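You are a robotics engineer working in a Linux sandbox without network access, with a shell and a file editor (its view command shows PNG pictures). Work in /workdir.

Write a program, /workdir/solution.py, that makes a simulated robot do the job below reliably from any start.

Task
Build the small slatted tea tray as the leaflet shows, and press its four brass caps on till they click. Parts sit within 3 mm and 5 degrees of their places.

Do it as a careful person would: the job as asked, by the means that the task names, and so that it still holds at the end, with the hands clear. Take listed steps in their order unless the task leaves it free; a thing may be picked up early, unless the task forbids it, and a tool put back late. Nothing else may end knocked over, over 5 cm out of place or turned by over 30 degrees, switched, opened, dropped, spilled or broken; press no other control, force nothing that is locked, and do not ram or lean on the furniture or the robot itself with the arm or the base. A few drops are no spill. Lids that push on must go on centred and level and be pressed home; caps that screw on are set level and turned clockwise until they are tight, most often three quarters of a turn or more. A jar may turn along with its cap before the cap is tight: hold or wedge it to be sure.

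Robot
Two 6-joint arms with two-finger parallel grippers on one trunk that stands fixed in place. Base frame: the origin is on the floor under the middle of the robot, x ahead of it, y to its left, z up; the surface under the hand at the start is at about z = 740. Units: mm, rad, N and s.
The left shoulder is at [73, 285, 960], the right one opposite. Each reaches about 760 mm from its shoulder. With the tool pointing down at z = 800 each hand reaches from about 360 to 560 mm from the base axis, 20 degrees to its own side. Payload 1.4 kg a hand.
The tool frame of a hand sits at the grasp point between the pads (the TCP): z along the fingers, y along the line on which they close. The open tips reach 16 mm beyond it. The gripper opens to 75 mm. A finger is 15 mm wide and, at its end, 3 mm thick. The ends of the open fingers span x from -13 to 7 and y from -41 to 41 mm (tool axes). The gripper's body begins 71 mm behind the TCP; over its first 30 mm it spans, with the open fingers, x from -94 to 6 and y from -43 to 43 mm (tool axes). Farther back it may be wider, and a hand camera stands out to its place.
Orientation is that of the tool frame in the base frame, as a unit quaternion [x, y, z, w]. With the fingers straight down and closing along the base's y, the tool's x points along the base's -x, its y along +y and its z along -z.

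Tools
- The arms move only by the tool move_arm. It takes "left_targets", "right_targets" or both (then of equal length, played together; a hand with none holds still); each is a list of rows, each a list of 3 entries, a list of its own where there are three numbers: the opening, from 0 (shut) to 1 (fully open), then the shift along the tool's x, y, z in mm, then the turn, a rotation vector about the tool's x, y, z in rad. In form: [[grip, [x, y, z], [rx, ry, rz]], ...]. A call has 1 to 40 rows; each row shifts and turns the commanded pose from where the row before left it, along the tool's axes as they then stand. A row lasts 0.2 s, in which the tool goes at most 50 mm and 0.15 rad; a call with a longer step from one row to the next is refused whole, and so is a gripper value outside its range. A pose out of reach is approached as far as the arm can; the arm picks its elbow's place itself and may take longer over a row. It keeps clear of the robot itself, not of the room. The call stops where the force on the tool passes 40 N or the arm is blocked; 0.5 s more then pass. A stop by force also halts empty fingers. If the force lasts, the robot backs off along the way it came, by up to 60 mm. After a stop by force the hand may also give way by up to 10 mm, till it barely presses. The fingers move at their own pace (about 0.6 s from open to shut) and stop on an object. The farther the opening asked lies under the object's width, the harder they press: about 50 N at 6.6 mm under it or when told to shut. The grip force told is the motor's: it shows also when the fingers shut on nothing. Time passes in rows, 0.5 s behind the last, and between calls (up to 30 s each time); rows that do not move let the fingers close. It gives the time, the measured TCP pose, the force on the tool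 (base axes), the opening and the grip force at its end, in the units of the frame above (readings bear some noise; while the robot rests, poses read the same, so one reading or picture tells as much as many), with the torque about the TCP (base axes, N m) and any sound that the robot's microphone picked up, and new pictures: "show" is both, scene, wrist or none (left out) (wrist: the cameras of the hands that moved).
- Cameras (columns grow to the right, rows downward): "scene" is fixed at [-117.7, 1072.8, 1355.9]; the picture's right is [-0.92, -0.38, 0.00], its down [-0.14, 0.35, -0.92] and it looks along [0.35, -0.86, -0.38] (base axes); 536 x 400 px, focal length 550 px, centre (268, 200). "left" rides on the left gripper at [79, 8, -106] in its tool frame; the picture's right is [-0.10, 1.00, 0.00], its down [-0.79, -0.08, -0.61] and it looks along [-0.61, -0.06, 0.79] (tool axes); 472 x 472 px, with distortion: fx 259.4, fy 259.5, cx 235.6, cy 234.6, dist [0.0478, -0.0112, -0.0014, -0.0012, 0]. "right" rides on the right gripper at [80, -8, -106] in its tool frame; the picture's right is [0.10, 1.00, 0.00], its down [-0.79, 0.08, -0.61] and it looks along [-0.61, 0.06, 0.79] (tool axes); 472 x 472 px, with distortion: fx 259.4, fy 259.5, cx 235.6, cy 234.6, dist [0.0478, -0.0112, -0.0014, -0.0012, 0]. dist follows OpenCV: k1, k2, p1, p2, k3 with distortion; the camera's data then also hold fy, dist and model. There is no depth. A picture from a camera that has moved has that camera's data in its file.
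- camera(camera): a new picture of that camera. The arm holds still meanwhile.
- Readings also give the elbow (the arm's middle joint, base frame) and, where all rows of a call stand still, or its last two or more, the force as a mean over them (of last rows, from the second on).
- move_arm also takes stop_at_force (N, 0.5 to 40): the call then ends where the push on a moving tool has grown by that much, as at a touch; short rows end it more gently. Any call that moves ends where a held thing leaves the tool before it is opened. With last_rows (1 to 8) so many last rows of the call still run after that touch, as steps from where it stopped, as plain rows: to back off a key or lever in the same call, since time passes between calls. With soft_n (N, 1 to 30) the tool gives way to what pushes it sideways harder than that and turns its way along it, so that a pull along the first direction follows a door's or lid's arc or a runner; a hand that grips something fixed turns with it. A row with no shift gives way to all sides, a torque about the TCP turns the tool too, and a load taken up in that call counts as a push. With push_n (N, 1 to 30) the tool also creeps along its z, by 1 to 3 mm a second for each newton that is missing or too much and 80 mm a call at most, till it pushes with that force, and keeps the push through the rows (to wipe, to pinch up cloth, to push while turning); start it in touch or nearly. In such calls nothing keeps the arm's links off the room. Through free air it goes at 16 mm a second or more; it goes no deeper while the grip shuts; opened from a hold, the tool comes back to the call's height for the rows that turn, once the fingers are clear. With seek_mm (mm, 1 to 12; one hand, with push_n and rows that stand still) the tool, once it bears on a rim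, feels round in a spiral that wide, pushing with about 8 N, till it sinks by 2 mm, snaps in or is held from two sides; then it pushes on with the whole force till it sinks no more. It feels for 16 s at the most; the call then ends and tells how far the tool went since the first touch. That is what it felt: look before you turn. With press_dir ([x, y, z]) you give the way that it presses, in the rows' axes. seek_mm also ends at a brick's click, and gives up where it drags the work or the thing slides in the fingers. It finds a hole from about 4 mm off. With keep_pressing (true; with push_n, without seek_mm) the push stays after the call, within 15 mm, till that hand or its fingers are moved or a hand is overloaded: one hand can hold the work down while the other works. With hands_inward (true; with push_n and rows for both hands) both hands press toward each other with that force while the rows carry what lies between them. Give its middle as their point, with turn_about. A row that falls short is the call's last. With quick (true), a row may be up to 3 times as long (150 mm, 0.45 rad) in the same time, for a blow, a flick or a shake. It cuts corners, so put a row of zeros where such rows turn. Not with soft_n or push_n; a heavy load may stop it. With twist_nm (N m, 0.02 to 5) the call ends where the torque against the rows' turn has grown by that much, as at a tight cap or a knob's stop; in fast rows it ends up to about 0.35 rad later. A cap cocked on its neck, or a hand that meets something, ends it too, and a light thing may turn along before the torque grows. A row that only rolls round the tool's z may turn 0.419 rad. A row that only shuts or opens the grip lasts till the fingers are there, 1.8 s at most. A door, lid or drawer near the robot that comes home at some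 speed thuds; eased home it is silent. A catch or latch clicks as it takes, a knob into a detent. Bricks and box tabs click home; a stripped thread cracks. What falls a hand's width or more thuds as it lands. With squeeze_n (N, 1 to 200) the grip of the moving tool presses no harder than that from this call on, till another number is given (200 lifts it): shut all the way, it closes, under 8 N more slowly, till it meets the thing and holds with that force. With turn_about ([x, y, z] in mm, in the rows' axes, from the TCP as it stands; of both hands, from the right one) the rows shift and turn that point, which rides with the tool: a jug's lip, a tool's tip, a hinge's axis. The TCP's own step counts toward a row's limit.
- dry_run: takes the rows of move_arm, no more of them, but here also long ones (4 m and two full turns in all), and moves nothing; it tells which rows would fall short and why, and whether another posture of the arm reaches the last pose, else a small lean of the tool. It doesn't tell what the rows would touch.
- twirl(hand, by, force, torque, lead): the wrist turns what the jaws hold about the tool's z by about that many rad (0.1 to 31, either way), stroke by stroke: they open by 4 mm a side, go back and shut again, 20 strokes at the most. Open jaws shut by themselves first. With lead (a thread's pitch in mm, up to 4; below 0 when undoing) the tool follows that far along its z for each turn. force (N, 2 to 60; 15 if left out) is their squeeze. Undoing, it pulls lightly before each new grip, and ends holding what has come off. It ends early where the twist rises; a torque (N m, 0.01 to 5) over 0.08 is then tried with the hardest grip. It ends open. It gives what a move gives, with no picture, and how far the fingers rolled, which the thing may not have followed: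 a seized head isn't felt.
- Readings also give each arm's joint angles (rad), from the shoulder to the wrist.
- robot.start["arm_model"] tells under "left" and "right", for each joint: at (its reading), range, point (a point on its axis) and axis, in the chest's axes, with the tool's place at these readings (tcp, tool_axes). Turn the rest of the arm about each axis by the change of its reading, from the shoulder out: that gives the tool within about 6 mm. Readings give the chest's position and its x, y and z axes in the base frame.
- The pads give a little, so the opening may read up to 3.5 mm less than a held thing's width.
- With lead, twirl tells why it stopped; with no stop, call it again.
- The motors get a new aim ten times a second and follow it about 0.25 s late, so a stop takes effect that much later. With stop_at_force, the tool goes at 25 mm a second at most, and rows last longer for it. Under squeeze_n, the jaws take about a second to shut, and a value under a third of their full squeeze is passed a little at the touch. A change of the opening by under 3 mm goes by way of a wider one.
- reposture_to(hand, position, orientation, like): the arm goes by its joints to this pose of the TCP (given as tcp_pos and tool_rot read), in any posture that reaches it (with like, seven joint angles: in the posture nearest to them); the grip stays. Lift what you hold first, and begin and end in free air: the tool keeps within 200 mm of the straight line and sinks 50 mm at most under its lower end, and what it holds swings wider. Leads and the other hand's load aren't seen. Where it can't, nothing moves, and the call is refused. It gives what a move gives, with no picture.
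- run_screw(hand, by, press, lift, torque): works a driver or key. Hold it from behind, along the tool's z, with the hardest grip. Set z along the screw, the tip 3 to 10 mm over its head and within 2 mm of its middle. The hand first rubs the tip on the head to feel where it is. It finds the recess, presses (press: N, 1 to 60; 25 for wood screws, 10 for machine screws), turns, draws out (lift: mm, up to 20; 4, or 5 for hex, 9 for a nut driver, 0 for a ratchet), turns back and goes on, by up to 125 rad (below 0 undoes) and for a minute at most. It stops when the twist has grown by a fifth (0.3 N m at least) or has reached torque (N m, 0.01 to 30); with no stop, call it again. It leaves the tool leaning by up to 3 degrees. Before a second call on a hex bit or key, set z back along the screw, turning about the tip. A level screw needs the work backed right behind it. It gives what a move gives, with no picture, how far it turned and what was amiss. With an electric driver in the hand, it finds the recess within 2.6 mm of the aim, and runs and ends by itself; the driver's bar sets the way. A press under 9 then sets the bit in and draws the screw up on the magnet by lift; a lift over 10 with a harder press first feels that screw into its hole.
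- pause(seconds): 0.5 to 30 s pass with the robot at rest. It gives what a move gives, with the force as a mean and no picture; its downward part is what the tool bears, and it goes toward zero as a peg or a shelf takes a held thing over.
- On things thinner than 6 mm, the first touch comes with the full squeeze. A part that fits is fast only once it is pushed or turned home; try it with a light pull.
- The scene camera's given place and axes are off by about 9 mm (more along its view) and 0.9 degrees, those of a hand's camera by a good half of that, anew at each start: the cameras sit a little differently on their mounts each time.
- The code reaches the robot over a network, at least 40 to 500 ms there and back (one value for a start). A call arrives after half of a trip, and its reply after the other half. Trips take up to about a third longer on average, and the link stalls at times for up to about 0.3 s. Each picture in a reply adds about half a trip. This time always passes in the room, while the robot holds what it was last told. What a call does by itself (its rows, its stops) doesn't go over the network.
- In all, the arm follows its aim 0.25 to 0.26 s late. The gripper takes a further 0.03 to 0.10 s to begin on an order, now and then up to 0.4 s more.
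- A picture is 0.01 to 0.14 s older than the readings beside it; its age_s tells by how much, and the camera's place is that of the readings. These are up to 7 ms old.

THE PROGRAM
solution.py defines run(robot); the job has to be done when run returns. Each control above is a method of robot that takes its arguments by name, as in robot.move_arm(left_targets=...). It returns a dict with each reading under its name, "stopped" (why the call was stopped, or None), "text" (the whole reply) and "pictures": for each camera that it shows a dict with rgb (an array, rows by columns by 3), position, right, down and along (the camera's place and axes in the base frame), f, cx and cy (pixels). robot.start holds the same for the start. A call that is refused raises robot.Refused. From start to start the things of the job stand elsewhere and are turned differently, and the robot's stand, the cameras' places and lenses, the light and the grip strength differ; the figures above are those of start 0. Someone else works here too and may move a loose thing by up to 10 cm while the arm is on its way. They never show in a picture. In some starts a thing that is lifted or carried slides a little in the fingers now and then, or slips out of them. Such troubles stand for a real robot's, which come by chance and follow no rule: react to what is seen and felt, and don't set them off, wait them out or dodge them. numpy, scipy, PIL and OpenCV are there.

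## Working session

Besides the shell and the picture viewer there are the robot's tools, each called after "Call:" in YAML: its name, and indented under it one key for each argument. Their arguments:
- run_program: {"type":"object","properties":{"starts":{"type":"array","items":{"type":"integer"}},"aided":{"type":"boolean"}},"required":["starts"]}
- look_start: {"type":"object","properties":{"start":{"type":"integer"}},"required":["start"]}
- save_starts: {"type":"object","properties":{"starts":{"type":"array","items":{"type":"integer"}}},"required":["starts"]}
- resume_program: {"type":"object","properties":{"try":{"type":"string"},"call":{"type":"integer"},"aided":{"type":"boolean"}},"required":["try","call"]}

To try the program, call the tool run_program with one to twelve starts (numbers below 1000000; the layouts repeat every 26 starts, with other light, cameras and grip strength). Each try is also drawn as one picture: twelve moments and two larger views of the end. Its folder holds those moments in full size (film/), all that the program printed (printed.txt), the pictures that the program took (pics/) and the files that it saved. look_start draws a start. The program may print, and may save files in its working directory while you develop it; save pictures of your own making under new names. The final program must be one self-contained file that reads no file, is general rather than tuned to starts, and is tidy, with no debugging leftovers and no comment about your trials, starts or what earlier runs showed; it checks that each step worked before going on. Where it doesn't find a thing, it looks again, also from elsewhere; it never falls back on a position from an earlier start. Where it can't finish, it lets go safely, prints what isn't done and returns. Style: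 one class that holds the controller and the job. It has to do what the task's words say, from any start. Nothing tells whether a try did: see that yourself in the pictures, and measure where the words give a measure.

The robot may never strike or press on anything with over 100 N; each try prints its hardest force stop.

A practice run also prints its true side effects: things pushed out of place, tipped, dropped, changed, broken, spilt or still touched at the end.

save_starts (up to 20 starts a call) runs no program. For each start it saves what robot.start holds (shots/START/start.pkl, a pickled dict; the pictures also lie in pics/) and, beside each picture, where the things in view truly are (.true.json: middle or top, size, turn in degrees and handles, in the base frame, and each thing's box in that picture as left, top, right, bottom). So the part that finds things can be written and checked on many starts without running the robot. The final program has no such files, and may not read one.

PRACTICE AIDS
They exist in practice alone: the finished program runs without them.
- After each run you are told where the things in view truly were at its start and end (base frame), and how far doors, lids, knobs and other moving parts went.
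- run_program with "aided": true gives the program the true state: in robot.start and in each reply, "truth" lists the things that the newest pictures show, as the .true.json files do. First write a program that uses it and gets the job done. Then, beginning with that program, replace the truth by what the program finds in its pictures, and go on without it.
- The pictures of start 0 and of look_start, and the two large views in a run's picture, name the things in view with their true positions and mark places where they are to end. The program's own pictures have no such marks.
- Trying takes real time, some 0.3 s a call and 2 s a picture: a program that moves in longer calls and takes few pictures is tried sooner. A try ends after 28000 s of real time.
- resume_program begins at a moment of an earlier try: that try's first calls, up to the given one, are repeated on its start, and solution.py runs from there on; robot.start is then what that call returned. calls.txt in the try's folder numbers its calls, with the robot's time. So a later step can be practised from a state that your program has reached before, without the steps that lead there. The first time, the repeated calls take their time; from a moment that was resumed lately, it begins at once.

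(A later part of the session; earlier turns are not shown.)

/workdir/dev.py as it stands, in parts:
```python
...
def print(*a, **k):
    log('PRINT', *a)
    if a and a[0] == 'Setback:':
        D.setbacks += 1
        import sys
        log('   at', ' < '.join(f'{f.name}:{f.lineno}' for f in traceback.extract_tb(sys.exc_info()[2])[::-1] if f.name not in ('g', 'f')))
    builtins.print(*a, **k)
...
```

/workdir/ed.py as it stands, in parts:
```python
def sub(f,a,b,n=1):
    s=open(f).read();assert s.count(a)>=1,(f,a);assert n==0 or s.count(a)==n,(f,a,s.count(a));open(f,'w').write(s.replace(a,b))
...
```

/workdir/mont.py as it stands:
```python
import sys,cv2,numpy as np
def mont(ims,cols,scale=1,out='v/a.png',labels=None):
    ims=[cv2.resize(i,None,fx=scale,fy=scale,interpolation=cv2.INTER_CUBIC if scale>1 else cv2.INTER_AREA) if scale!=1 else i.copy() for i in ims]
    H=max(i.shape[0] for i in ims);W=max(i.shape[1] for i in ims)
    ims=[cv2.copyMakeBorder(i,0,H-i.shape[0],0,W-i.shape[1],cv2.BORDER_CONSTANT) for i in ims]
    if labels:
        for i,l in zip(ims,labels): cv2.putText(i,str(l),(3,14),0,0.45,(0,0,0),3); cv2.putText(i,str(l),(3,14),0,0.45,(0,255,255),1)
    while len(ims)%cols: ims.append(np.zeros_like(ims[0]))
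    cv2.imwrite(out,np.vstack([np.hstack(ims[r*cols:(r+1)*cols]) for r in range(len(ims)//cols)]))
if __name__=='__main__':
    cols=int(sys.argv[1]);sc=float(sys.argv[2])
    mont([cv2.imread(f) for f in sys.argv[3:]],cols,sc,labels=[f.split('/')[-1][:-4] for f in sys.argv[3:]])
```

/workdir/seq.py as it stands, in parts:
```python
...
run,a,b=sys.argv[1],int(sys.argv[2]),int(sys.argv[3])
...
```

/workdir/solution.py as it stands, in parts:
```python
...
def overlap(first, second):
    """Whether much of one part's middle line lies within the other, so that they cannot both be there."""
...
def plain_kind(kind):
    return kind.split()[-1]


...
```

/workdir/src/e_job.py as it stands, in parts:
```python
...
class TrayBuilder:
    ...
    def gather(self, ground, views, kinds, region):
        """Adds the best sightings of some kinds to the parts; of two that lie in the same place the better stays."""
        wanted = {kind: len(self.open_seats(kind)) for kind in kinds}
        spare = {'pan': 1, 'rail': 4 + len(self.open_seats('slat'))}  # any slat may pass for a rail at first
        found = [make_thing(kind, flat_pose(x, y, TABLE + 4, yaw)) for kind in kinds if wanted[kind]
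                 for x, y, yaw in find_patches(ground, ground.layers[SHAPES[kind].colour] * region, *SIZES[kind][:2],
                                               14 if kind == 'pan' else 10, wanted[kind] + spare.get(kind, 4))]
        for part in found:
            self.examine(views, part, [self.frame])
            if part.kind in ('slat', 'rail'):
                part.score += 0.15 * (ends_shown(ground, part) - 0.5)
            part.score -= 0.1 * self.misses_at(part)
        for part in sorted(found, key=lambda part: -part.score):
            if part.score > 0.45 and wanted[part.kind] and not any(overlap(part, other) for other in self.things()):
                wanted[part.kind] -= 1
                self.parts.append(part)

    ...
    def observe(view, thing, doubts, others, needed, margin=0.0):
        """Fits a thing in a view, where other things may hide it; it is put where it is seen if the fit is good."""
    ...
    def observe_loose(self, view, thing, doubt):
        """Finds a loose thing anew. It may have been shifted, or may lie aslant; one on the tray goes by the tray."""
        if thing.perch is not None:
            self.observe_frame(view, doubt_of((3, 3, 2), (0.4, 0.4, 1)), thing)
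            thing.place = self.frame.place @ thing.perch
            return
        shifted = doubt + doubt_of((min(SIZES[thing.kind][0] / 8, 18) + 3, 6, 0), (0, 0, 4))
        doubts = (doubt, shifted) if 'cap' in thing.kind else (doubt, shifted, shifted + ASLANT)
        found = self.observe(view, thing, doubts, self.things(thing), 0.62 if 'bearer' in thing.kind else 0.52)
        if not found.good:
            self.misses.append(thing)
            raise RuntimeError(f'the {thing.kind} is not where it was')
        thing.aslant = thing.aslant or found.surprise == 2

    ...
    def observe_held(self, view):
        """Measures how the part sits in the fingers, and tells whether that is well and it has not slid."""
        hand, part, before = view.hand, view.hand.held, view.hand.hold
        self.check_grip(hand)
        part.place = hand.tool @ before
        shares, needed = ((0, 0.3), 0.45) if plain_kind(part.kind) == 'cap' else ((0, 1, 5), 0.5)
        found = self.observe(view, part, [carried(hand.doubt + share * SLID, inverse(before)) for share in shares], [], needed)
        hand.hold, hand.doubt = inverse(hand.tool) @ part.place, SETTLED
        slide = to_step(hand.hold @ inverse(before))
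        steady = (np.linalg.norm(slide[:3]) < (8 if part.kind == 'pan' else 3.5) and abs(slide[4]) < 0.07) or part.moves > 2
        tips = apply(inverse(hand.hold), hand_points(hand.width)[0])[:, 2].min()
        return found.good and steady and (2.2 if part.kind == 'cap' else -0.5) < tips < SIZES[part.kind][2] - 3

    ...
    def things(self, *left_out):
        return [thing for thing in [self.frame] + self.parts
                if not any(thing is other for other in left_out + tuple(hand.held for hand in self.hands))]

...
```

```bash
cd /workdir && cp -r src src_ctx12 && python3 - <<'E'
from ed import *
sub(E, """        found = self.observe(view, thing, doubts, self.things(thing), 0.62 if 'bearer' in thing.kind else 0.52)
""", """        needed = {'bearer': 0.62, 'cap': 0.43}.get(plain_kind(thing.kind), 0.52)
        found = self.observe(view, thing, doubts, self.things(thing), needed)
""")
sub(E, """            if part.score > 0.45 and wanted[part.kind] and not any(overlap(part, other) for other in self.things()):
""", """            needed = 0.38 if part.kind == 'cap' else 0.45
            if part.score > needed and wanted[part.kind] and not any(overlap(part, other) for other in self.things()):
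""")
sub(E, "((0, 0.3), 0.45) if plain_kind", "((0, 0.3), 0.4) if plain_kind")
E
diff src/e_job.py src_ctx12/e_job.py; ./mk.sh final && cp solution.py final_v2.py && awk 'length>130' solution.py | wc -l; sed -n 1,60p mock.py
```

```text
339,340c339
<             needed = 0.38 if part.kind == 'cap' else 0.45
<             if part.score > needed and wanted[part.kind] and not any(overlap(part, other) for other in self.things()):
---
>             if part.score > 0.45 and wanted[part.kind] and not any(overlap(part, other) for other in self.things()):
385,386c384
<         needed = {'bearer': 0.62, 'cap': 0.43}.get(plain_kind(thing.kind), 0.52)
<         found = self.observe(view, thing, doubts, self.things(thing), needed)
---
>         found = self.observe(view, thing, doubts, self.things(thing), 0.62 if 'bearer' in thing.kind else 0.52)
409c407
<         shares, needed = ((0, 0.3), 0.4) if plain_kind(part.kind) == 'cap' else ((0, 1, 5), 0.5)
---
>         shares, needed = ((0, 0.3), 0.45) if plain_kind(part.kind) == 'cap' else ((0, 1, 5), 0.5)
2182 solution.py
0
exec(open('off.py').read());exec(open('world.py').read())
from scipy.spatial.transform import Rotation as Rot
import traceback
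FRICTION=FRICTION*0;STIFFNESS=STIFFNESS*1e3
LENS=Record(fx=259.4,fy=259.5,cx=235.6,cy=234.6,dist=np.array([0.0478,-0.0112,-0.0014,-0.0012,0]))
def mount(n):
    s=1-2*n;r=unit(np.array([-.1*s,1,0]));a=unit(np.array([-.61,-.06*s,.79]));r=unit(r-a*(r@a));return pose((79.5,8*s,-106),np.array([r,np.cross(a,r),a]).T)
def surface(g,p): return TABLE+8*cells(g,g.boards,p)
class Fake:
    class Refused(Exception): pass
    def __init__(s,i):
        w=trueworld(i);s.g=w.ground;s.t=0;s.ev=[];s.calls=0
        s.frame=make_thing('frame',w.frame.place);s.parts=[]
        for p in w.parts:
            k=p.kind
            if k=='cap' and p.tilt>45: k='upturned cap' if p.tilt>135 else 'fallen cap'
            s.parts.append(make_thing(k,p.place))
        s.seats=make_seats()
        s.T={'left':pose((274,-13,973),DOWN),'right':pose((280,-277,971),DOWN)};s.w={'left':75.,'right':75.};s.held={'left':None,'right':None};s.heard=''
        s.start=s.reply();s.start['chest position']=[0,0,959.9];s.worst=(99,'');s.H=None
    def reply(s):
        r=dict(text=s.heard,stopped=None,time_s=s.t,pictures={});s.heard=''
        for n,h in enumerate(s.T):
            r[h+'_tcp_pos']=s.T[h][:3,3].copy();r[h+'_tool_rot']=Rot.from_matrix(s.T[h][:3,:3]).as_quat();r[h+'_gripper_width']=s.w[h]
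            c=s.T[h]@mount(n);r['pictures'][h]=dict(position=c[:3,3],right=c[:3,0],down=c[:3,1],along=c[:3,2])
        return r
    def all(s): return [s.frame]+s.parts
    def move_arm(s,show=None,**k):
        (key,rows),=k.items();h=key.split('_')[0];s.calls+=1;s.t+=.7+.2*len(rows);root=np.array([60,300 if h=='left' else -300,959.9])
        for g,d,r in rows:
            s.T[h]=T=s.T[h]@pose(d,rotation(r));o=g*75
            if joint_room(solve(root,T))<-.012: s.ev.append('LIMIT')
            if s.held[h] is None:
                if o<s.w[h]-1 and len(rows)==1 or o<1 and s.w[h]>1:
                    pad=apply(T,PAD)
                    for t in s.all():
                        q=apply(inverse(t.place),pad);L=np.array(SIZES[t.kind])
                        if (abs(q[:2])<L[:2]/2+3).all() and -2<q[2]<L[2]+6:
                            hold=inverse(T)@t.place;ax=abs(hold[1,:2]).argmax()
                            wd={'frame':(14,12),'pan':(50,12),'fallen bearer':(6,18)}.get(t.kind,(16,L[1]))[ax]-1.5
                            if o>wd: continue
                            s.w[h]=wd
                            s.held[h]=t;t.hold=hold if t is s.frame else squared(hold,t.kind);s.H=None;break
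                if s.held[h] is None: s.w[h]=o
            elif o>s.w[h]:
                t=s.held[h];s.held[h]=None;s.w[h]=o;s.H=None;s.settle(t)
            t=s.held[h]
            if t is not None:
                t.place=T@t.hold
                if t.kind=='cap' and s.seat_of(t) and not getattr(t,'snapped',0): s.heard='heard: snap';t.snapped=1
            if s.H is None: s.H=relief(s.g,[x for x in s.all() if x is not t])
            tips,rest=hand_points(s.w[h]);c=clearance(s.H,s.H.fine,T,rest)
            if c<s.worst[0]: s.worst=(round(float(c)),s.what)
            if t is not None and t is not s.frame and 'cap' not in t.kind:
                c=clearance(s.H,s.H.fine,t.place,outline_of(t.kind))
                if c<-5 and np.linalg.norm((t.place-s.frame.place)[:2,3])>125 and 'SCRAPE'+s.what not in s.ev: s.ev.append('SCRAPE'+s.what)
        return s.reply()
    def seat_of(s,t):
        for seat in s.seats:
            if seat.kind==t.kind and np.linalg.norm((s.frame.place@seat.place-t.place)[:3,3])<3.5: return seat
```

```bash
cd /workdir && timeout 300 python3 mock.py 6 11 2>&1 | tail -8 | cut -c1-300; cmp solution.py final_v2.py && echo same
```

```text
6 1481s 486c 29cpu (16, 'sR') pR bL bL sR sL sL sL sL sR rL rR cL cR cR | Setback: no cap is in sight Setback: no cap is in sight Setback: no cap is in sight
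11 1596s 532c 32cpu (12, 'bL14s32') pR bL> bR NOVIEW bL14s32 sR sR sR sR sR sR rR rR cR cR cR cR DROP44 | Setback: the cap is not seen at its seat Setback: no hand can take a cap to its seat Setback: no hand can take a cap to its seat
same
```

Call:
run_program:
  starts: [32,34,36,37]

```text
start 32: the program ran to its end; ended at 1605 s after 474 calls; force stops 0; side effects: none; picture: runs/039_start32/film.png
truly, at the start (base frame, mm): tea tray frame middle [406.0, -33.0, 773.0], turned 24.0 degrees; small drip pan middle [541.0, -386.0, 759.0], turned 45.0 degrees; tray slat middle [228.0, 292.0, 747.0], turned -89.0 degrees; tray slat middle [308.0, 220.0, 755.0], turned -90.0 degrees; tray slat middle [351.0, 220.0, 755.0], turned -90.0 degrees; tray slat middle [394.0, 220.0, 755.0], turned -90.0 degrees; tray slat middle [437.0, 220.0, 755.0], turned -90.0 degrees; tray slat middle [479.0, 291.0, 755.0], turned -93.0 degrees; notched bearer middle [523.0, 220.0, 757.0], turned -90.0 degrees; end rail middle [331.0, -196.0, 754.0], turned 3.0 degrees; notched bearer middle [617.0, 223.0, 754.0], turned -160.0 degrees; end rail middle [329.0, -310.0, 754.0], turned -90.0 degrees; brass cap middle [235.0, -68.0, 747.0], turned -58.0 degrees; brass cap middle [281.0, -369.0, 755.0], turned -163.0 degrees; slat board middle [415.0, 220.0, 744.0], turned -90.0 degrees; pan board middle [410.0, -310.0, 744.0], turned -90.0 degrees
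truly, at the end (base frame, mm): tea tray frame middle [406.0, -32.0, 773.0], turned 25.0 degrees; small drip pan middle [406.0, -33.0, 759.0], turned 25.0 degrees; tray slat middle [402.0, -23.0, 779.0], turned -155.0 degrees; tray slat middle [410.0, -42.0, 779.0], turned 25.0 degrees; tray slat middle [428.0, -81.0, 779.0], turned -155.0 degrees; tray slat middle [384.0, 15.0, 779.0], turned 24.0 degrees; tray slat middle [418.0, -62.0, 779.0], turned 25.0 degrees; tray slat middle [393.0, -5.0, 779.0], turned -155.0 degrees; notched bearer middle [461.0, -8.0, 772.0], turned 115.0 degrees; end rail middle [503.0, 12.0, 792.0], turned -65.0 degrees; end rail middle [308.0, -78.0, 792.0], turned 115.0 degrees; brass cap middle [481.0, 60.0, 805.0], turned 87.0 degrees; checked towel middle [344.0, 600.0, 762.0], its own corners [[252.0, 699.0, 771.0], [252.0, 493.0, 774.0], [439.0, 506.0, 746.0], [450.0, 717.0, 746.0]], 36% lying open; bamboo washing basket middle [450.0, 600.0, 777.0], turned -90.0 degrees; red t-shirt middle [549.0, 608.0, 783.0], its own corners (two of the hem, then the upper outer ends) [[468.0, 619.0, 747.0], [557.0, 634.0, 746.0], [568.0, 507.0, 746.0], [495.0, 683.0, 747.0]], the middle of its top edge [637.0, 547.0, 747.0], 16% lying open; pan board middle [411.0, -309.0, 744.0], turned -90.0 degrees
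The tray is built.

start 34: the program ran to its end; ended at 2026 s after 646 calls; force stops 1, the hardest at 40 N; side effects: none; picture: runs/039_start34/film.png
truly, at the start (base frame, mm): tea tray frame middle [401.0, 5.0, 773.0], turned 124.0 degrees; small drip pan middle [540.0, -260.0, 759.0], turned -90.0 degrees; tray slat middle [315.0, 270.0, 755.0], turned -90.0 degrees; tray slat middle [358.0, 270.0, 755.0], turned -90.0 degrees; tray slat middle [401.0, 270.0, 755.0], turned -90.0 degrees; tray slat middle [444.0, 270.0, 755.0], turned -90.0 degrees; tray slat middle [487.0, 270.0, 755.0], turned -90.0 degrees; tray slat middle [530.0, 270.0, 755.0], turned -90.0 degrees; notched bearer middle [579.0, 45.0, 749.0], turned -86.0 degrees; end rail middle [440.0, -234.0, 754.0], turned -94.0 degrees; notched bearer middle [630.0, 354.0, 757.0], turned -89.0 degrees; end rail middle [379.0, -260.0, 754.0], turned -90.0 degrees; brass cap middle [434.0, -403.0, 747.0], turned -40.0 degrees; brass cap middle [330.0, -407.0, 747.0], turned -140.0 degrees; brass cap middle [346.0, -257.0, 755.0], turned -81.0 degrees; brass cap middle [281.0, -402.0, 747.0], turned -109.0 degrees
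truly, at the end (base frame, mm): tea tray frame middle [417.0, -12.0, 773.0], turned 95.0 degrees; small drip pan middle [417.0, -12.0, 759.0], turned -85.0 degrees; tray slat middle [407.0, -13.0, 779.0], turned 96.0 degrees; tray slat middle [428.0, -11.0, 779.0], turned -84.0 degrees; tray slat middle [365.0, -17.0, 779.0], turned 95.0 degrees; tray slat middle [449.0, -9.0, 779.0], turned 96.0 degrees; tray slat middle [386.0, -15.0, 779.0], turned 95.0 degrees; tray slat middle [469.0, -7.0, 779.0], turned 96.0 degrees; notched bearer middle [412.0, 47.0, 772.0], turned 5.0 degrees; end rail middle [408.0, 94.0, 792.0], turned -175.0 degrees; notched bearer middle [423.0, -72.0, 772.0], turned -175.0 degrees; end rail middle [426.0, -119.0, 792.0], turned -175.0 degrees; brass cap middle [375.0, -124.0, 805.0], turned -139.0 degrees; brass cap middle [356.0, 90.0, 805.0], turned -44.0 degrees; brass cap middle [478.0, -115.0, 805.0], turned -58.0 degrees; brass cap middle [460.0, 99.0, 805.0], turned 32.0 degrees
Setback: the slat has left the fingers
Setback: the rail is not seen at its seat
Setback: a cap has come off
Setback: the right arm stopped: stopped in row 1 (right hand): the force on the tool passed its limit at 40 N (the readings are from after the stop); the commanded pose is now the measured one
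The tray is built.

start 36: the program ran to its end; ended at 1375 s after 465 calls; force stops 0; side effects: none; picture: runs/039_start36/film.png
truly, at the start (base frame, mm): tea tray frame middle [439.0, -38.0, 773.0], turned -97.0 degrees; small drip pan middle [528.0, -383.0, 759.0], turned 50.0 degrees; tray slat middle [271.0, 318.0, 755.0], turned 93.0 degrees; tray slat middle [317.0, 85.0, 754.0], turned -91.0 degrees; tray slat middle [351.0, 220.0, 755.0], turned -90.0 degrees; tray slat middle [394.0, 220.0, 755.0], turned -90.0 degrees; tray slat middle [223.0, 178.0, 747.0], turned 84.0 degrees; tray slat middle [264.0, 52.0, 752.0], turned -90.0 degrees; notched bearer middle [548.0, 271.0, 757.0], turned -164.0 degrees; end rail middle [229.0, -275.0, 746.0], turned -97.0 degrees; notched bearer middle [689.0, 211.0, 749.0], turned 174.0 degrees; end rail middle [329.0, -310.0, 754.0], turned -90.0 degrees; brass cap middle [571.0, -48.0, 747.0], turned 117.0 degrees; brass cap middle [376.0, -367.0, 755.0], turned 79.0 degrees; brass cap middle [319.0, -104.0, 747.0], turned -116.0 degrees; brass cap middle [399.0, -234.0, 755.0], turned 111.0 degrees
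truly, at the end (base frame, mm): tea tray frame middle [439.0, -38.0, 773.0], turned -96.0 degrees; small drip pan middle [439.0, -38.0, 759.0], turned 84.0 degrees; tray slat middle [429.0, -37.0, 779.0], turned -96.0 degrees; tray slat middle [491.0, -44.0, 779.0], turned -96.0 degrees; tray slat middle [408.0, -35.0, 779.0], turned -96.0 degrees; tray slat middle [470.0, -42.0, 779.0], turned -96.0 degrees; tray slat middle [449.0, -38.0, 779.0], turned 84.0 degrees; tray slat middle [387.0, -33.0, 779.0], turned -96.0 degrees; notched bearer middle [445.0, 21.0, 772.0], turned 174.0 degrees; end rail middle [427.0, -145.0, 792.0], turned -7.0 degrees; notched bearer middle [432.0, -98.0, 772.0], turned 174.0 degrees; end rail middle [450.0, 68.0, 792.0], turned 174.0 degrees; brass cap middle [502.0, 63.0, 805.0], turned 141.0 degrees; brass cap middle [375.0, -139.0, 805.0], turned 13.0 degrees; brass cap middle [399.0, 74.0, 805.0], turned 89.0 degrees; brass cap middle [479.0, -150.0, 805.0], turned 27.0 degrees
The tray is built.

start 37: the program ran to its end; ended at 1736 s after 599 calls; force stops 0; side effects: none; picture: runs/039_start37/film.png
truly, at the start (base frame, mm): tea tray frame middle [496.0, -135.0, 773.0], turned -91.0 degrees; small drip pan middle [546.0, -411.0, 759.0], turned -88.0 degrees; tray slat middle [291.0, 57.0, 754.0], turned 102.0 degrees; tray slat middle [358.0, 120.0, 755.0], turned -90.0 degrees; tray slat middle [398.0, 204.0, 755.0], turned -89.0 degrees; tray slat middle [437.0, 212.0, 755.0], turned -95.0 degrees; tray slat middle [487.0, 120.0, 755.0], turned -90.0 degrees; tray slat middle [530.0, 120.0, 755.0], turned -90.0 degrees; notched bearer middle [573.0, 120.0, 757.0], turned -90.0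 degrees; end rail middle [439.0, -414.0, 754.0], turned -88.0 degrees; notched bearer middle [743.0, 103.0, 749.0], turned 4.0 degrees; end rail middle [380.0, -380.0, 754.0], turned 99.0 degrees; brass cap middle [541.0, -285.0, 747.0], turned -10.0 degrees; brass cap middle [273.0, -375.0, 747.0], turned 132.0 degrees; brass cap middle [391.0, -123.0, 747.0], turned -175.0 degrees; brass cap middle [389.0, -644.0, 747.0], turned 69.0 degrees
truly, at the end (base frame, mm): tea tray frame middle [500.0, -135.0, 773.0], turned -91.0 degrees; small drip pan middle [501.0, -135.0, 759.0], turned -91.0 degrees; tray slat middle [553.0, -135.0, 779.0], turned -91.0 degrees; tray slat middle [448.0, -135.0, 779.0], turned -91.0 degrees; tray slat middle [532.0, -136.0, 779.0], turned -91.0 degrees; tray slat middle [490.0, -135.0, 779.0], turned -91.0 degrees; tray slat middle [511.0, -135.0, 779.0], turned -91.0 degrees; tray slat middle [469.0, -135.0, 779.0], turned -91.0 degrees; notched bearer middle [501.0, -75.0, 772.0], turned -1.0 degrees; end rail middle [502.0, -28.0, 792.0], turned -1.0 degrees; notched bearer middle [500.0, -195.0, 772.0], turned 179.0 degrees; end rail middle [499.0, -242.0, 792.0], turned 179.0 degrees; brass cap middle [447.0, -241.0, 805.0], turned -126.0 degrees; brass cap middle [553.0, -28.0, 805.0], turned 86.0 degrees; brass cap middle [551.0, -242.0, 805.0], turned -55.0 degrees; brass cap middle [449.0, -27.0, 805.0], turned 158.0 degrees
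Setback: the cap has been shifted too often
The tray is built.
```

View /workdir/runs/039_start32/film.png

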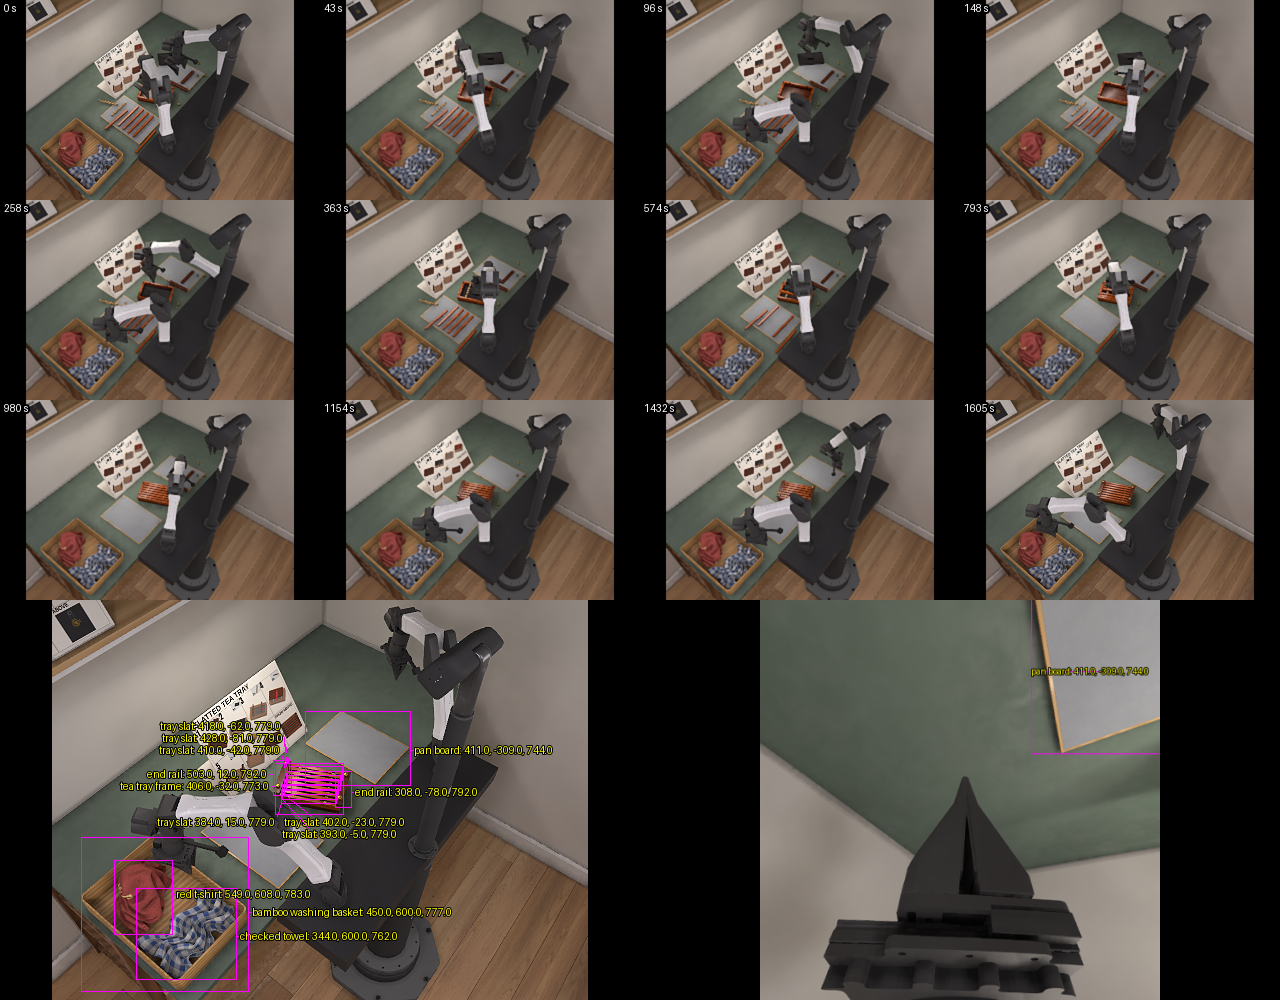

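```bash
cd /workdir; cat seq.py; ls runs/039_start34 runs/039_start32/film; ls runs/039_start34/pics | wc -l; head -5 runs/039_start34/calls.txt | cut -c1-250; grep -n -i "stopp\|heard\|repost" runs/039_start34/calls.txt | cut -c1-220 | head -40
```

```text
# seq.py RUN from to [cols scale step] : montage of program pictures by call number
import sys,glob,os
from mont import mont
run,a,b=sys.argv[1],int(sys.argv[2]),int(sys.argv[3])
cols,scale,step=(int(sys.argv[4]),float(sys.argv[5]),int(sys.argv[6])) if len(sys.argv)>4 else (6,0.5,1)
fs=sorted([f for f in glob.glob(f'runs/{run}/pics/*.png') if a<=int(os.path.basename(f).split('_')[0])<=b],key=lambda f:int(os.path.basename(f).split('_')[0]))[::step]
os.system(f'python3 mont.py {cols} {scale} '+' '.join(fs))
runs/039_start32/film:
00_0s.png
01_43s.png
02_96s.png
03_148s.png
04_258s.png
05_363s.png
06_574s.png
07_793s.png
08_980s.png
09_1154s.png
10_1432s.png
11_1605s.png

runs/039_start34:
calls.txt
film
film.png
pics
printed.txt
solution.py
698
1 1.8 s move_arm
2 3.6 s move_arm
3 8.1 s move_arm
4 12.1 s move_arm
5 13.9 s move_arm
563:563 1758.1 s reposture_to
```

```bash
cd /workdir && ls runs/039_start32/pics/*.png | tail -3; n=$(ls runs/039_start32/pics/*.png | tail -1 | xargs basename | cut -d_ -f1); python3 seq.py 039_start32 $((10#$n-5)) $((10#$n)) 3 1.0 1; cp v/a.png v/b.png; ls runs/039_start34/pics/*.png | tail -2; sed -n 520,575p runs/039_start34/calls.txt | tr '\n' ';' | cut -c1-2500; cat runs/039_start34/pics/$(ls runs/039_start34/pics | grep json | tail -1) | head -c 900
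```

```text
runs/039_start32/pics/529_right.png
runs/039_start32/pics/530_right.png
runs/039_start32/pics/531_right.png
runs/039_start34/pics/709_right.png
runs/039_start34/pics/710_right.png
520 1599.4 s move_arm;521 1604.1 s move_arm;522 1607.2 s move_arm;523 1610.5 s move_arm;524 1613.5 s move_arm;525 1616.6 s move_arm;526 1619.5 s move_arm;527 1622.6 s move_arm;528 1625.5 s move_arm;529 1628.4 s move_arm;530 1633.1 s move_arm;531 1635.0 s move_arm;532 1638.0 s move_arm;533 1641.4 s move_arm;534 1644.5 s move_arm;535 1647.6 s move_arm;536 1651.7 s move_arm;537 1658.8 s move_arm;538 1662.3 s move_arm;539 1665.2 s move_arm;540 1678.6 s move_arm;541 1682.8 s move_arm;542 1687.7 s move_arm;543 1691.5 s move_arm;544 1701.4 s move_arm;545 1706.0 s move_arm;546 1714.1 s move_arm;547 1717.9 s move_arm;548 1724.0 s move_arm;549 1730.5 s move_arm;550 1732.6 s move_arm;551 1733.4 s move_arm;552 1735.6 s move_arm;553 1737.4 s move_arm;554 1739.5 s move_arm;555 1740.5 s move_arm;556 1742.1 s move_arm;557 1749.9 s move_arm;558 1751.8 s move_arm;559 1753.8 s move_arm;560 1755.2 s move_arm;561 1756.1 s move_arm;562 1757.3 s move_arm;563 1758.1 s reposture_to;564 1760.0 s move_arm;565 1764.0 s move_arm;566 1767.1 s move_arm;567 1770.5 s move_arm;568 1773.5 s move_arm;569 1776.6 s move_arm;570 1779.5 s move_arm;571 1782.6 s move_arm;572 1785.5 s move_arm;573 1788.4 s move_arm;574 1793.1 s move_arm;575 1795.0 s move_arm;
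{"position": [266.8, 137.0, 974.4], "right": [0.5379, 0.8322, 0.1349], "down": [0.1976, -0.2799, 0.9395], "along": [0.8195, -0.4787, -0.315], "f": 259.4, "cx": 235.6, "cy": 234.6, "fy": 259.5, "dist": [0.0478, -0.0112, -0.0014, -0.0012, 0], "model": "radial", "age_s": 0.022}
```

View /workdir/v/b.png

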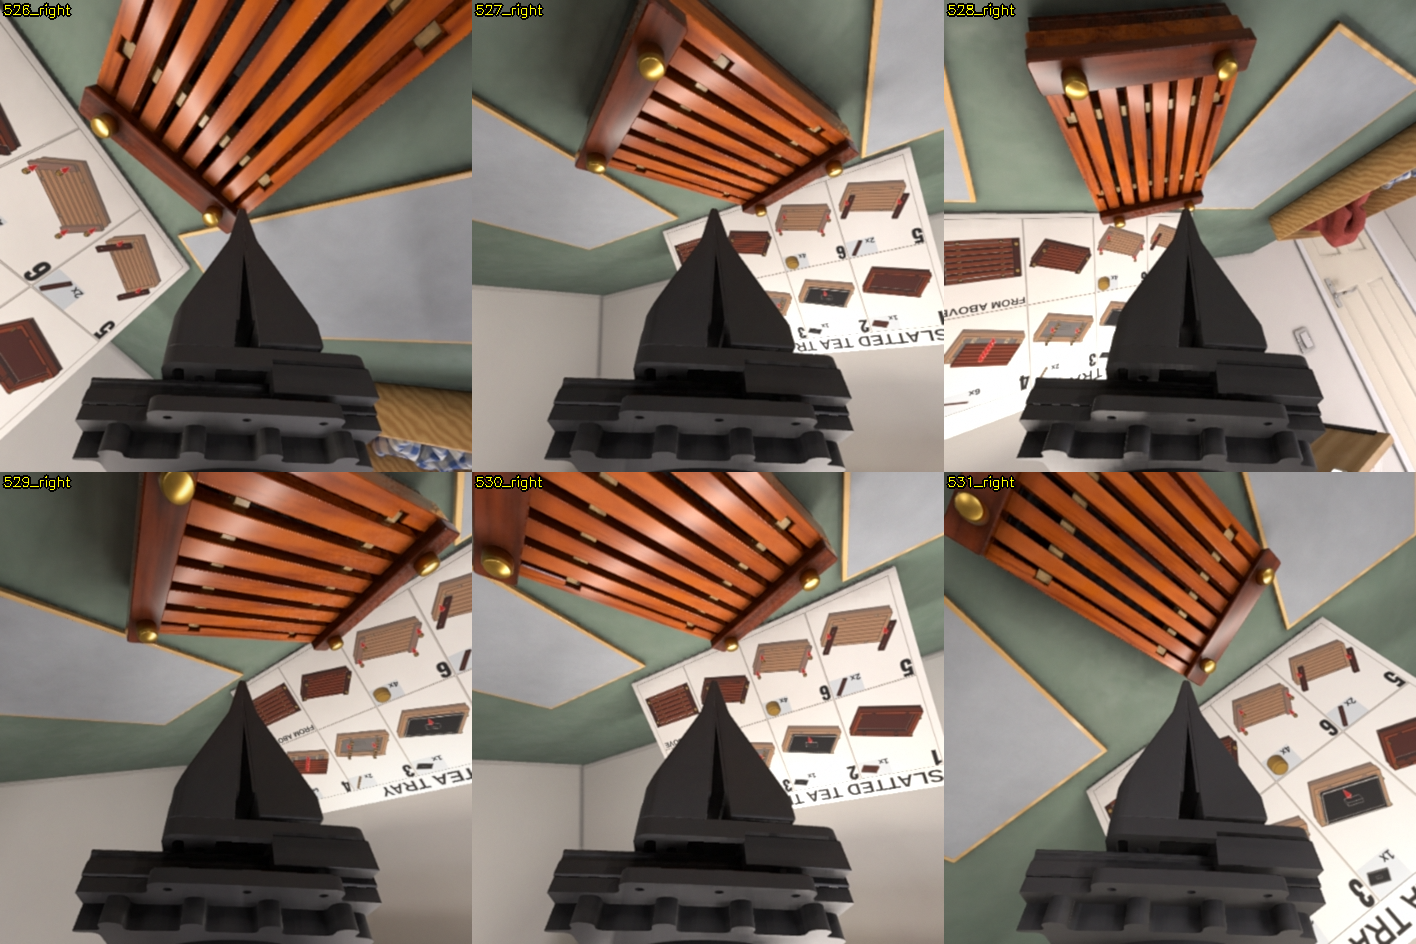

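```bash
cd /workdir && python3 seq.py 039_start34 535 660 10 0.34 1; python3 -c "
from PIL import Image
print(Image.open('v/a.png').size)"
```

```text
(1600, 1440)
```

View /workdir/v/a.png

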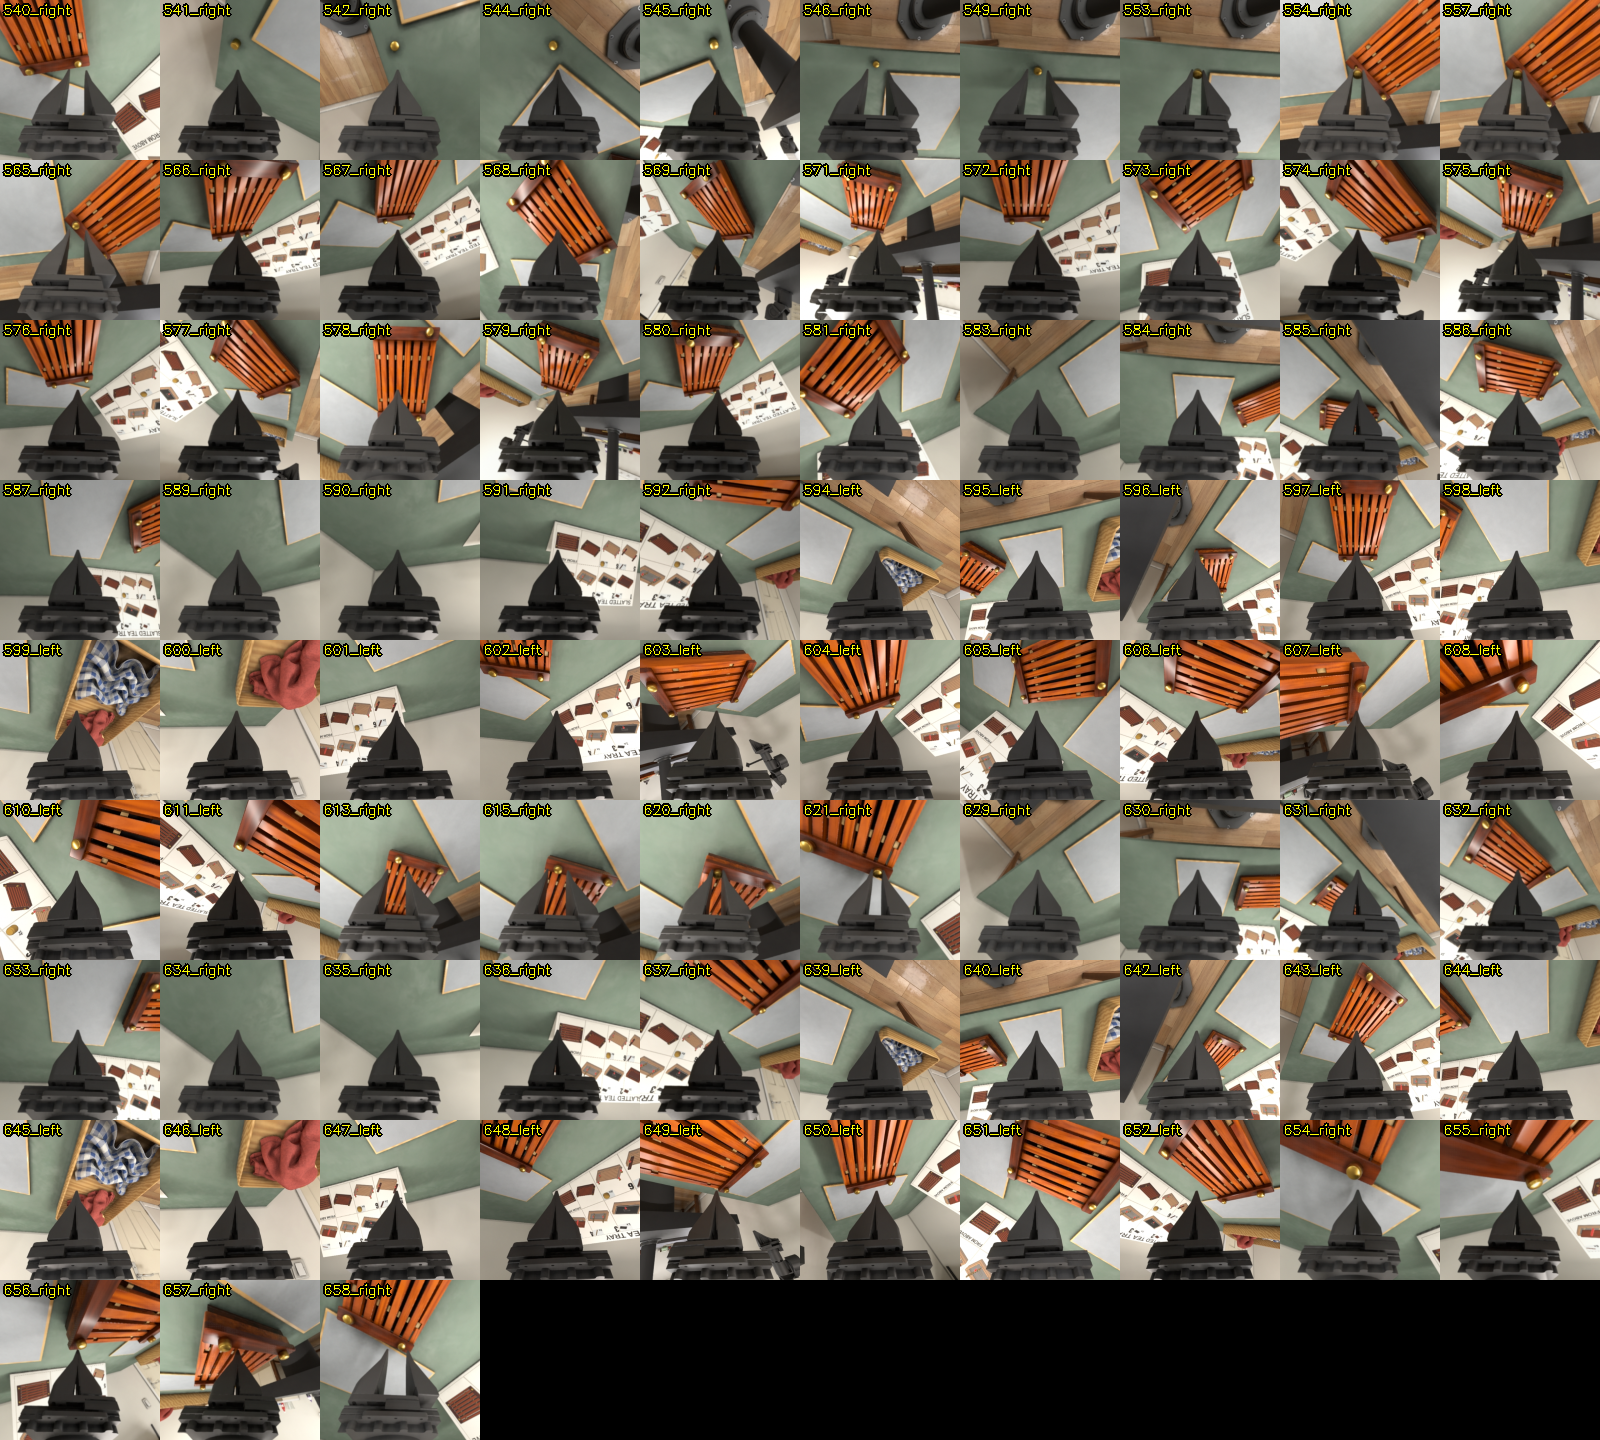

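```bash
cd /workdir && P=runs/039_start34/pics; python3 mont.py 4 0.85 $P/{565,578,579,580,581,613,615,620,621}_right.png $P/{654,657,658}_right.png; ls $P/*.png | sed -n '/658/,$p' | xargs -n1 basename | tr '\n' ' '
```

```text
658_right.png 664_right.png 670_right.png 671_right.png 676_right.png 677_right.png 678_right.png 679_right.png 680_right.png 681_right.png 683_right.png 689_right.png 690_right.png 693_right.png 701_right.png 702_right.png 703_right.png 704_right.png 705_right.png 707_right.png 708_right.png 709_right.png 710_right.png 
```

View /workdir/v/a.png

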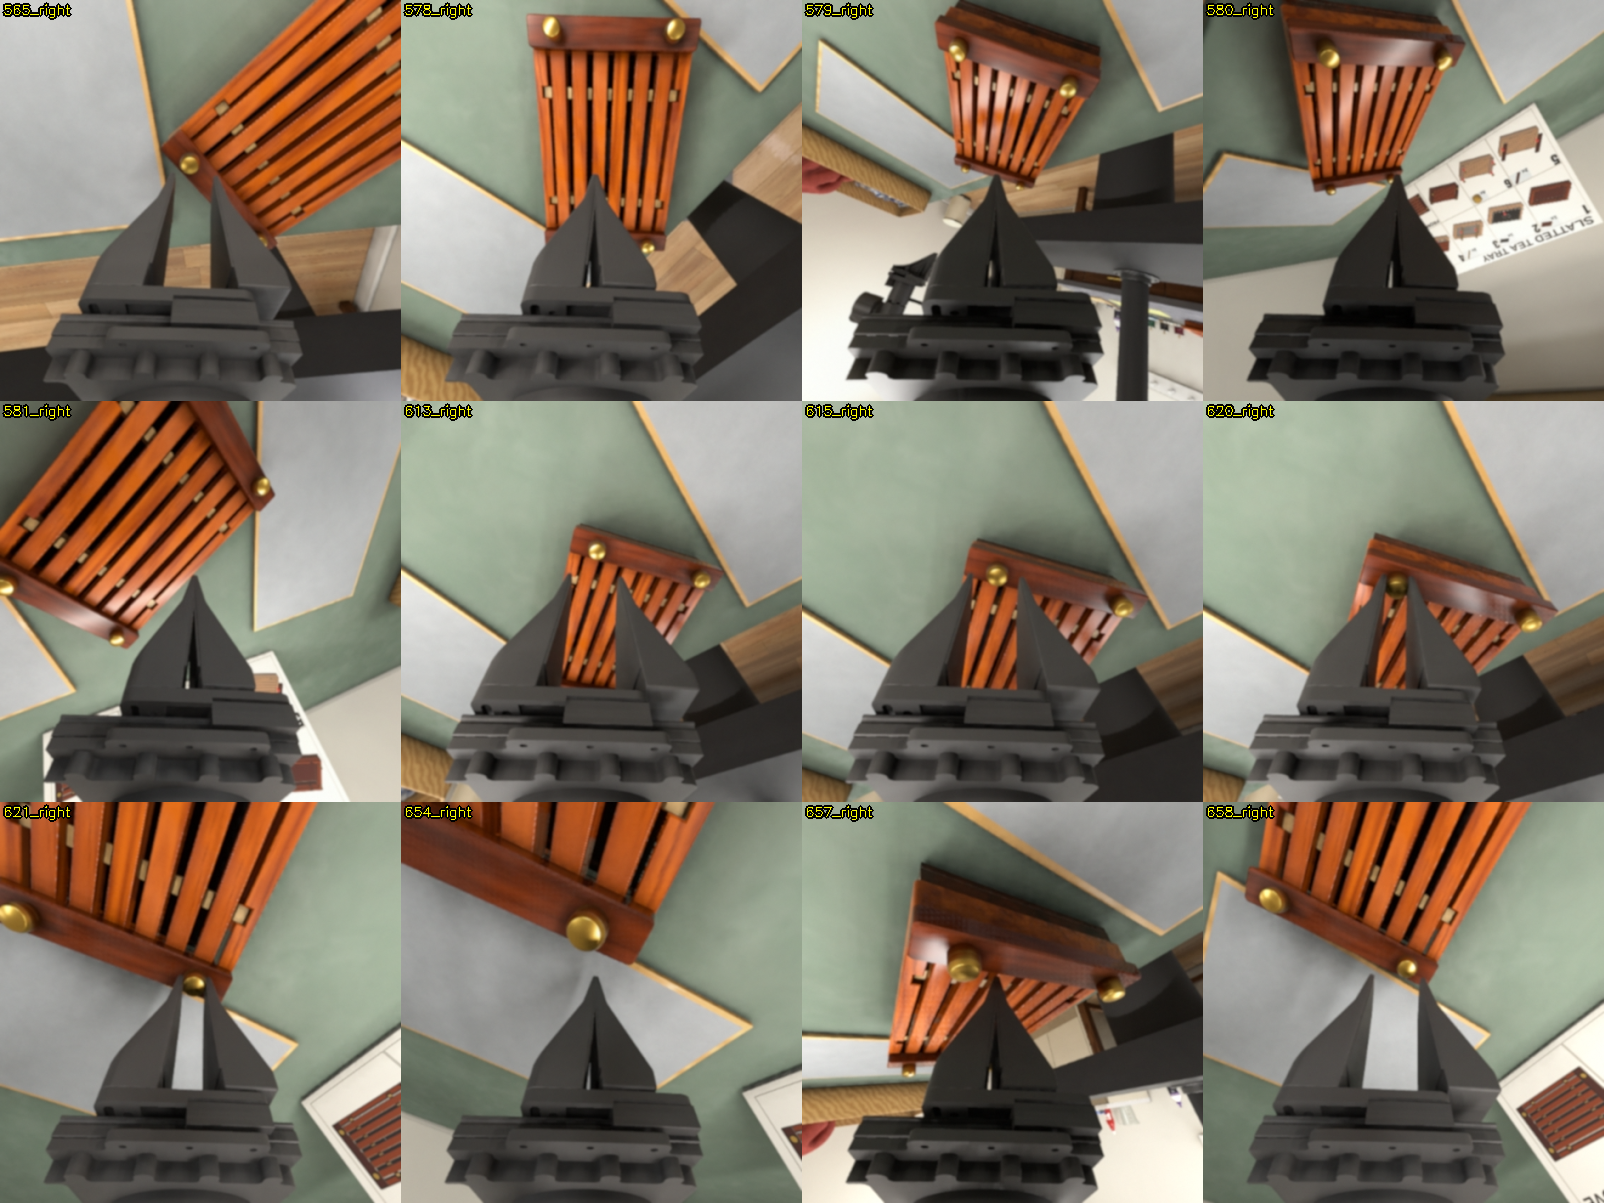

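```bash
cd /workdir && cat rp.py; cat t61.py; grep -n "def dome_shown" -A32 src/c_vision.py; grep -n "STRAY_SCORES\|^STRAYS" src/*.py; grep -n "def seek" -A40 src/c_vision.py
```

```text
# replay helpers for final-build runs: j,V=replay(run) ; V[n]() gives the view of picture n
exec(open('off.py').read())
import json,os
def replay(run,start):
    st=pickle.load(open(f'shots/{start%26}/start.pkl','rb'))
    def pic(f):
        d=json.load(open(f[:-4]+'.json'));d['rgb']=cv2.imread(f)[...,::-1].copy();return d
    fs=sorted([f for f in glob.glob(f'runs/{run}/pics/*.png') if 'scene' not in f and '/000' not in f],key=lambda f:int(os.path.basename(f).split('_')[0]))
    j=TrayBuilder(Record(start=st,Refused=KeyError)); queue=list(fs)
    def get(f,width):
        hand=j.hands['right' in os.path.basename(f)];p=pic(f)
        cam=pose(p['position'],np.array([p['right'],p['down'],p['along']]).T)
        u,_,w=np.linalg.svd(cam[:3,:3]);cam[:3,:3]=u@w
        hand.joints=hand.goal=solve(hand.root,cam@inverse(hand.given_mount));hand.width=width;hand.tool=tool_pose(hand,hand.joints)
        j.reply={'pictures':{hand.name:p}};v=j.view(hand);v.n=int(os.path.basename(f).split('_')[0]);return v
    j.play=lambda hand,path,look=False: get(queue.pop(0),hand.grip*75) if look else None
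    j.route=lambda hand,end:[end,end]
    j.first=j.calibrate()
    byn={int(os.path.basename(f).split('_')[0]):f for f in fs}
    return j,lambda n,width=0.0:get(byn[n],width),byn
exec(open('rp.py').read())
j,V,byn=replay('038_start38',38)
print(j.frame.place[:3,3],[np.degrees(h.errors[3:6]) for h in j.hands])
ims=[]
for n,w in ((474,0),(475,0),(476,0),(477,0),(479,30),(482,0),(483,0),(518,0),(519,0),(535,30),(538,30)):
    v=V(n,w);cap=make_thing('cap',flat_pose(212,-190,740));d=cap.doubt
    f=j.observe(v,cap,(d,2*d),[],0.0)
    u=project(v.lens,apply(inverse(v.camera)@cap.place,[(0,0,7)]))[0].astype(int)*2
    print(n,round(f.merit,2),'sup',round(f.support,2),'n',round(f.seen),cap.place[:3,3].round(1),'col',round(3*f.merit-2*f.support,2))
    im=np.pad(overlay(v,[(cap.shape,f.place)]),((60,60),(60,60),(0,0)));ims.append(im[u[1]:u[1]+120,u[0]:u[0]+120])
cv2.imwrite('v/a.png',cv2.resize(np.hstack(ims),None,fx=1.15,fy=1.15))
j.frame.shape=tray_shape([Record(**{**vars(s),'filled':i<14}) for i,s in enumerate(j.seats)])
for s in j.seats[:14]: s.filled=True
ex=TrayBuilder.examine
def examine(s,views,thing,others):
    p=thing.place[:3,3]; ex(s,views,thing,others); print('  ',thing.kind,p.round(),thing.place[:3,3].round(),round(thing.score,2),[v.n for v in best_views(views,thing.kind,thing.place)[:2]])
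TrayBuilder.examine=examine
for a,b in ((481,500),(506,525)):
    j.take_stock([V(n) for n in byn if a<=n<=b]);print([(p.kind,round(p.score,2)) for p in j.parts])
270:def dome_shown(view, place):
271-    """How much of a cap's dome, if one were at this place, shows as brass (0 to 1)."""
272-    ring = apply(inverse(view.camera) @ place, circle(0, 0, 13.1, 4.5, 16))
273-    shown = picture_layers(view, ('brass', 0)) * view.free
274-    return sample(shown, project(view.lens, ring)[None]).mean() * (np.abs(ring[:, :2]).max() < ring[0, 2])
275-
276-
277-def evidence(view, kind, place):
278-    """How much a view speaks for a thing lying so: its edges must be there, and a cap's hole must be dark."""
279-    shape = SHAPES[kind]
280-    edges = visible_edges(view, shape, place)
281-    if len(edges.weight) < 6:
282-        return 0.0
283-    offsets, clear = edge_offsets(view, edges, 1.5)
284-    total = (edges.weight / np.where(edges.outline, 1, 0.3)) @ (clear * np.exp(-2 * offsets ** 2) - 0.5)
285-    while kind in TURNED:
286-        kind, place = TURNED[kind][0], place @ TURNED[kind][1]
287-    facing = place[:3, 2] @ unit(place[:3, 3])
288-    if kind == 'cap' and facing > 0.3:
289-        rings = apply(place, [circle(0, 0, 0, radius) for radius in (2.0, 6.0)])
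290-        hole, rim = np.log(sample(picture_layers(view, IMAGE), project(view.lens, rings))[..., 0] + 8)
291-        total += 12 * facing * (min(np.percentile(rim, 30) - np.median(hole), 1) - 0.35)
292-    return total
293-
294-
295-def novelties(view, known, shape):
296-    """What a view shows that known things do not account for: edges by direction, and where a shape's top may be."""
297-    layers = np.array(picture_layers(view, ('edges', 0)))
298-    top = picture_layers(view, (shape.colour, 0))
299-    if shape.bar:
300-        top = top / 2 - 0.25 - layers.max(0)
301-    else:
302-        top = top * ~np.any([silhouette(view, thing) & (thing.shape.colour == shape.colour) for thing in known], 0) - 0.7
src/d_grips.py:124:STRAYS = {'bearer': ['bearer', 'fallen bearer']}
src/d_grips.py:125:STRAY_SCORES = {'pan': 0.25, 'bearer': 0.4, 'slat': 0.25, 'rail': 0.26, 'cap': 0.12}
src/e_job.py:875:        elif stray.score > STRAY_SCORES[seat.kind] + 0.04 * self.misses_at(stray):
```

```bash
cd /workdir && python3 seq.py 039_start34 658 712 6 0.55 1
```

```text
(no output)
```

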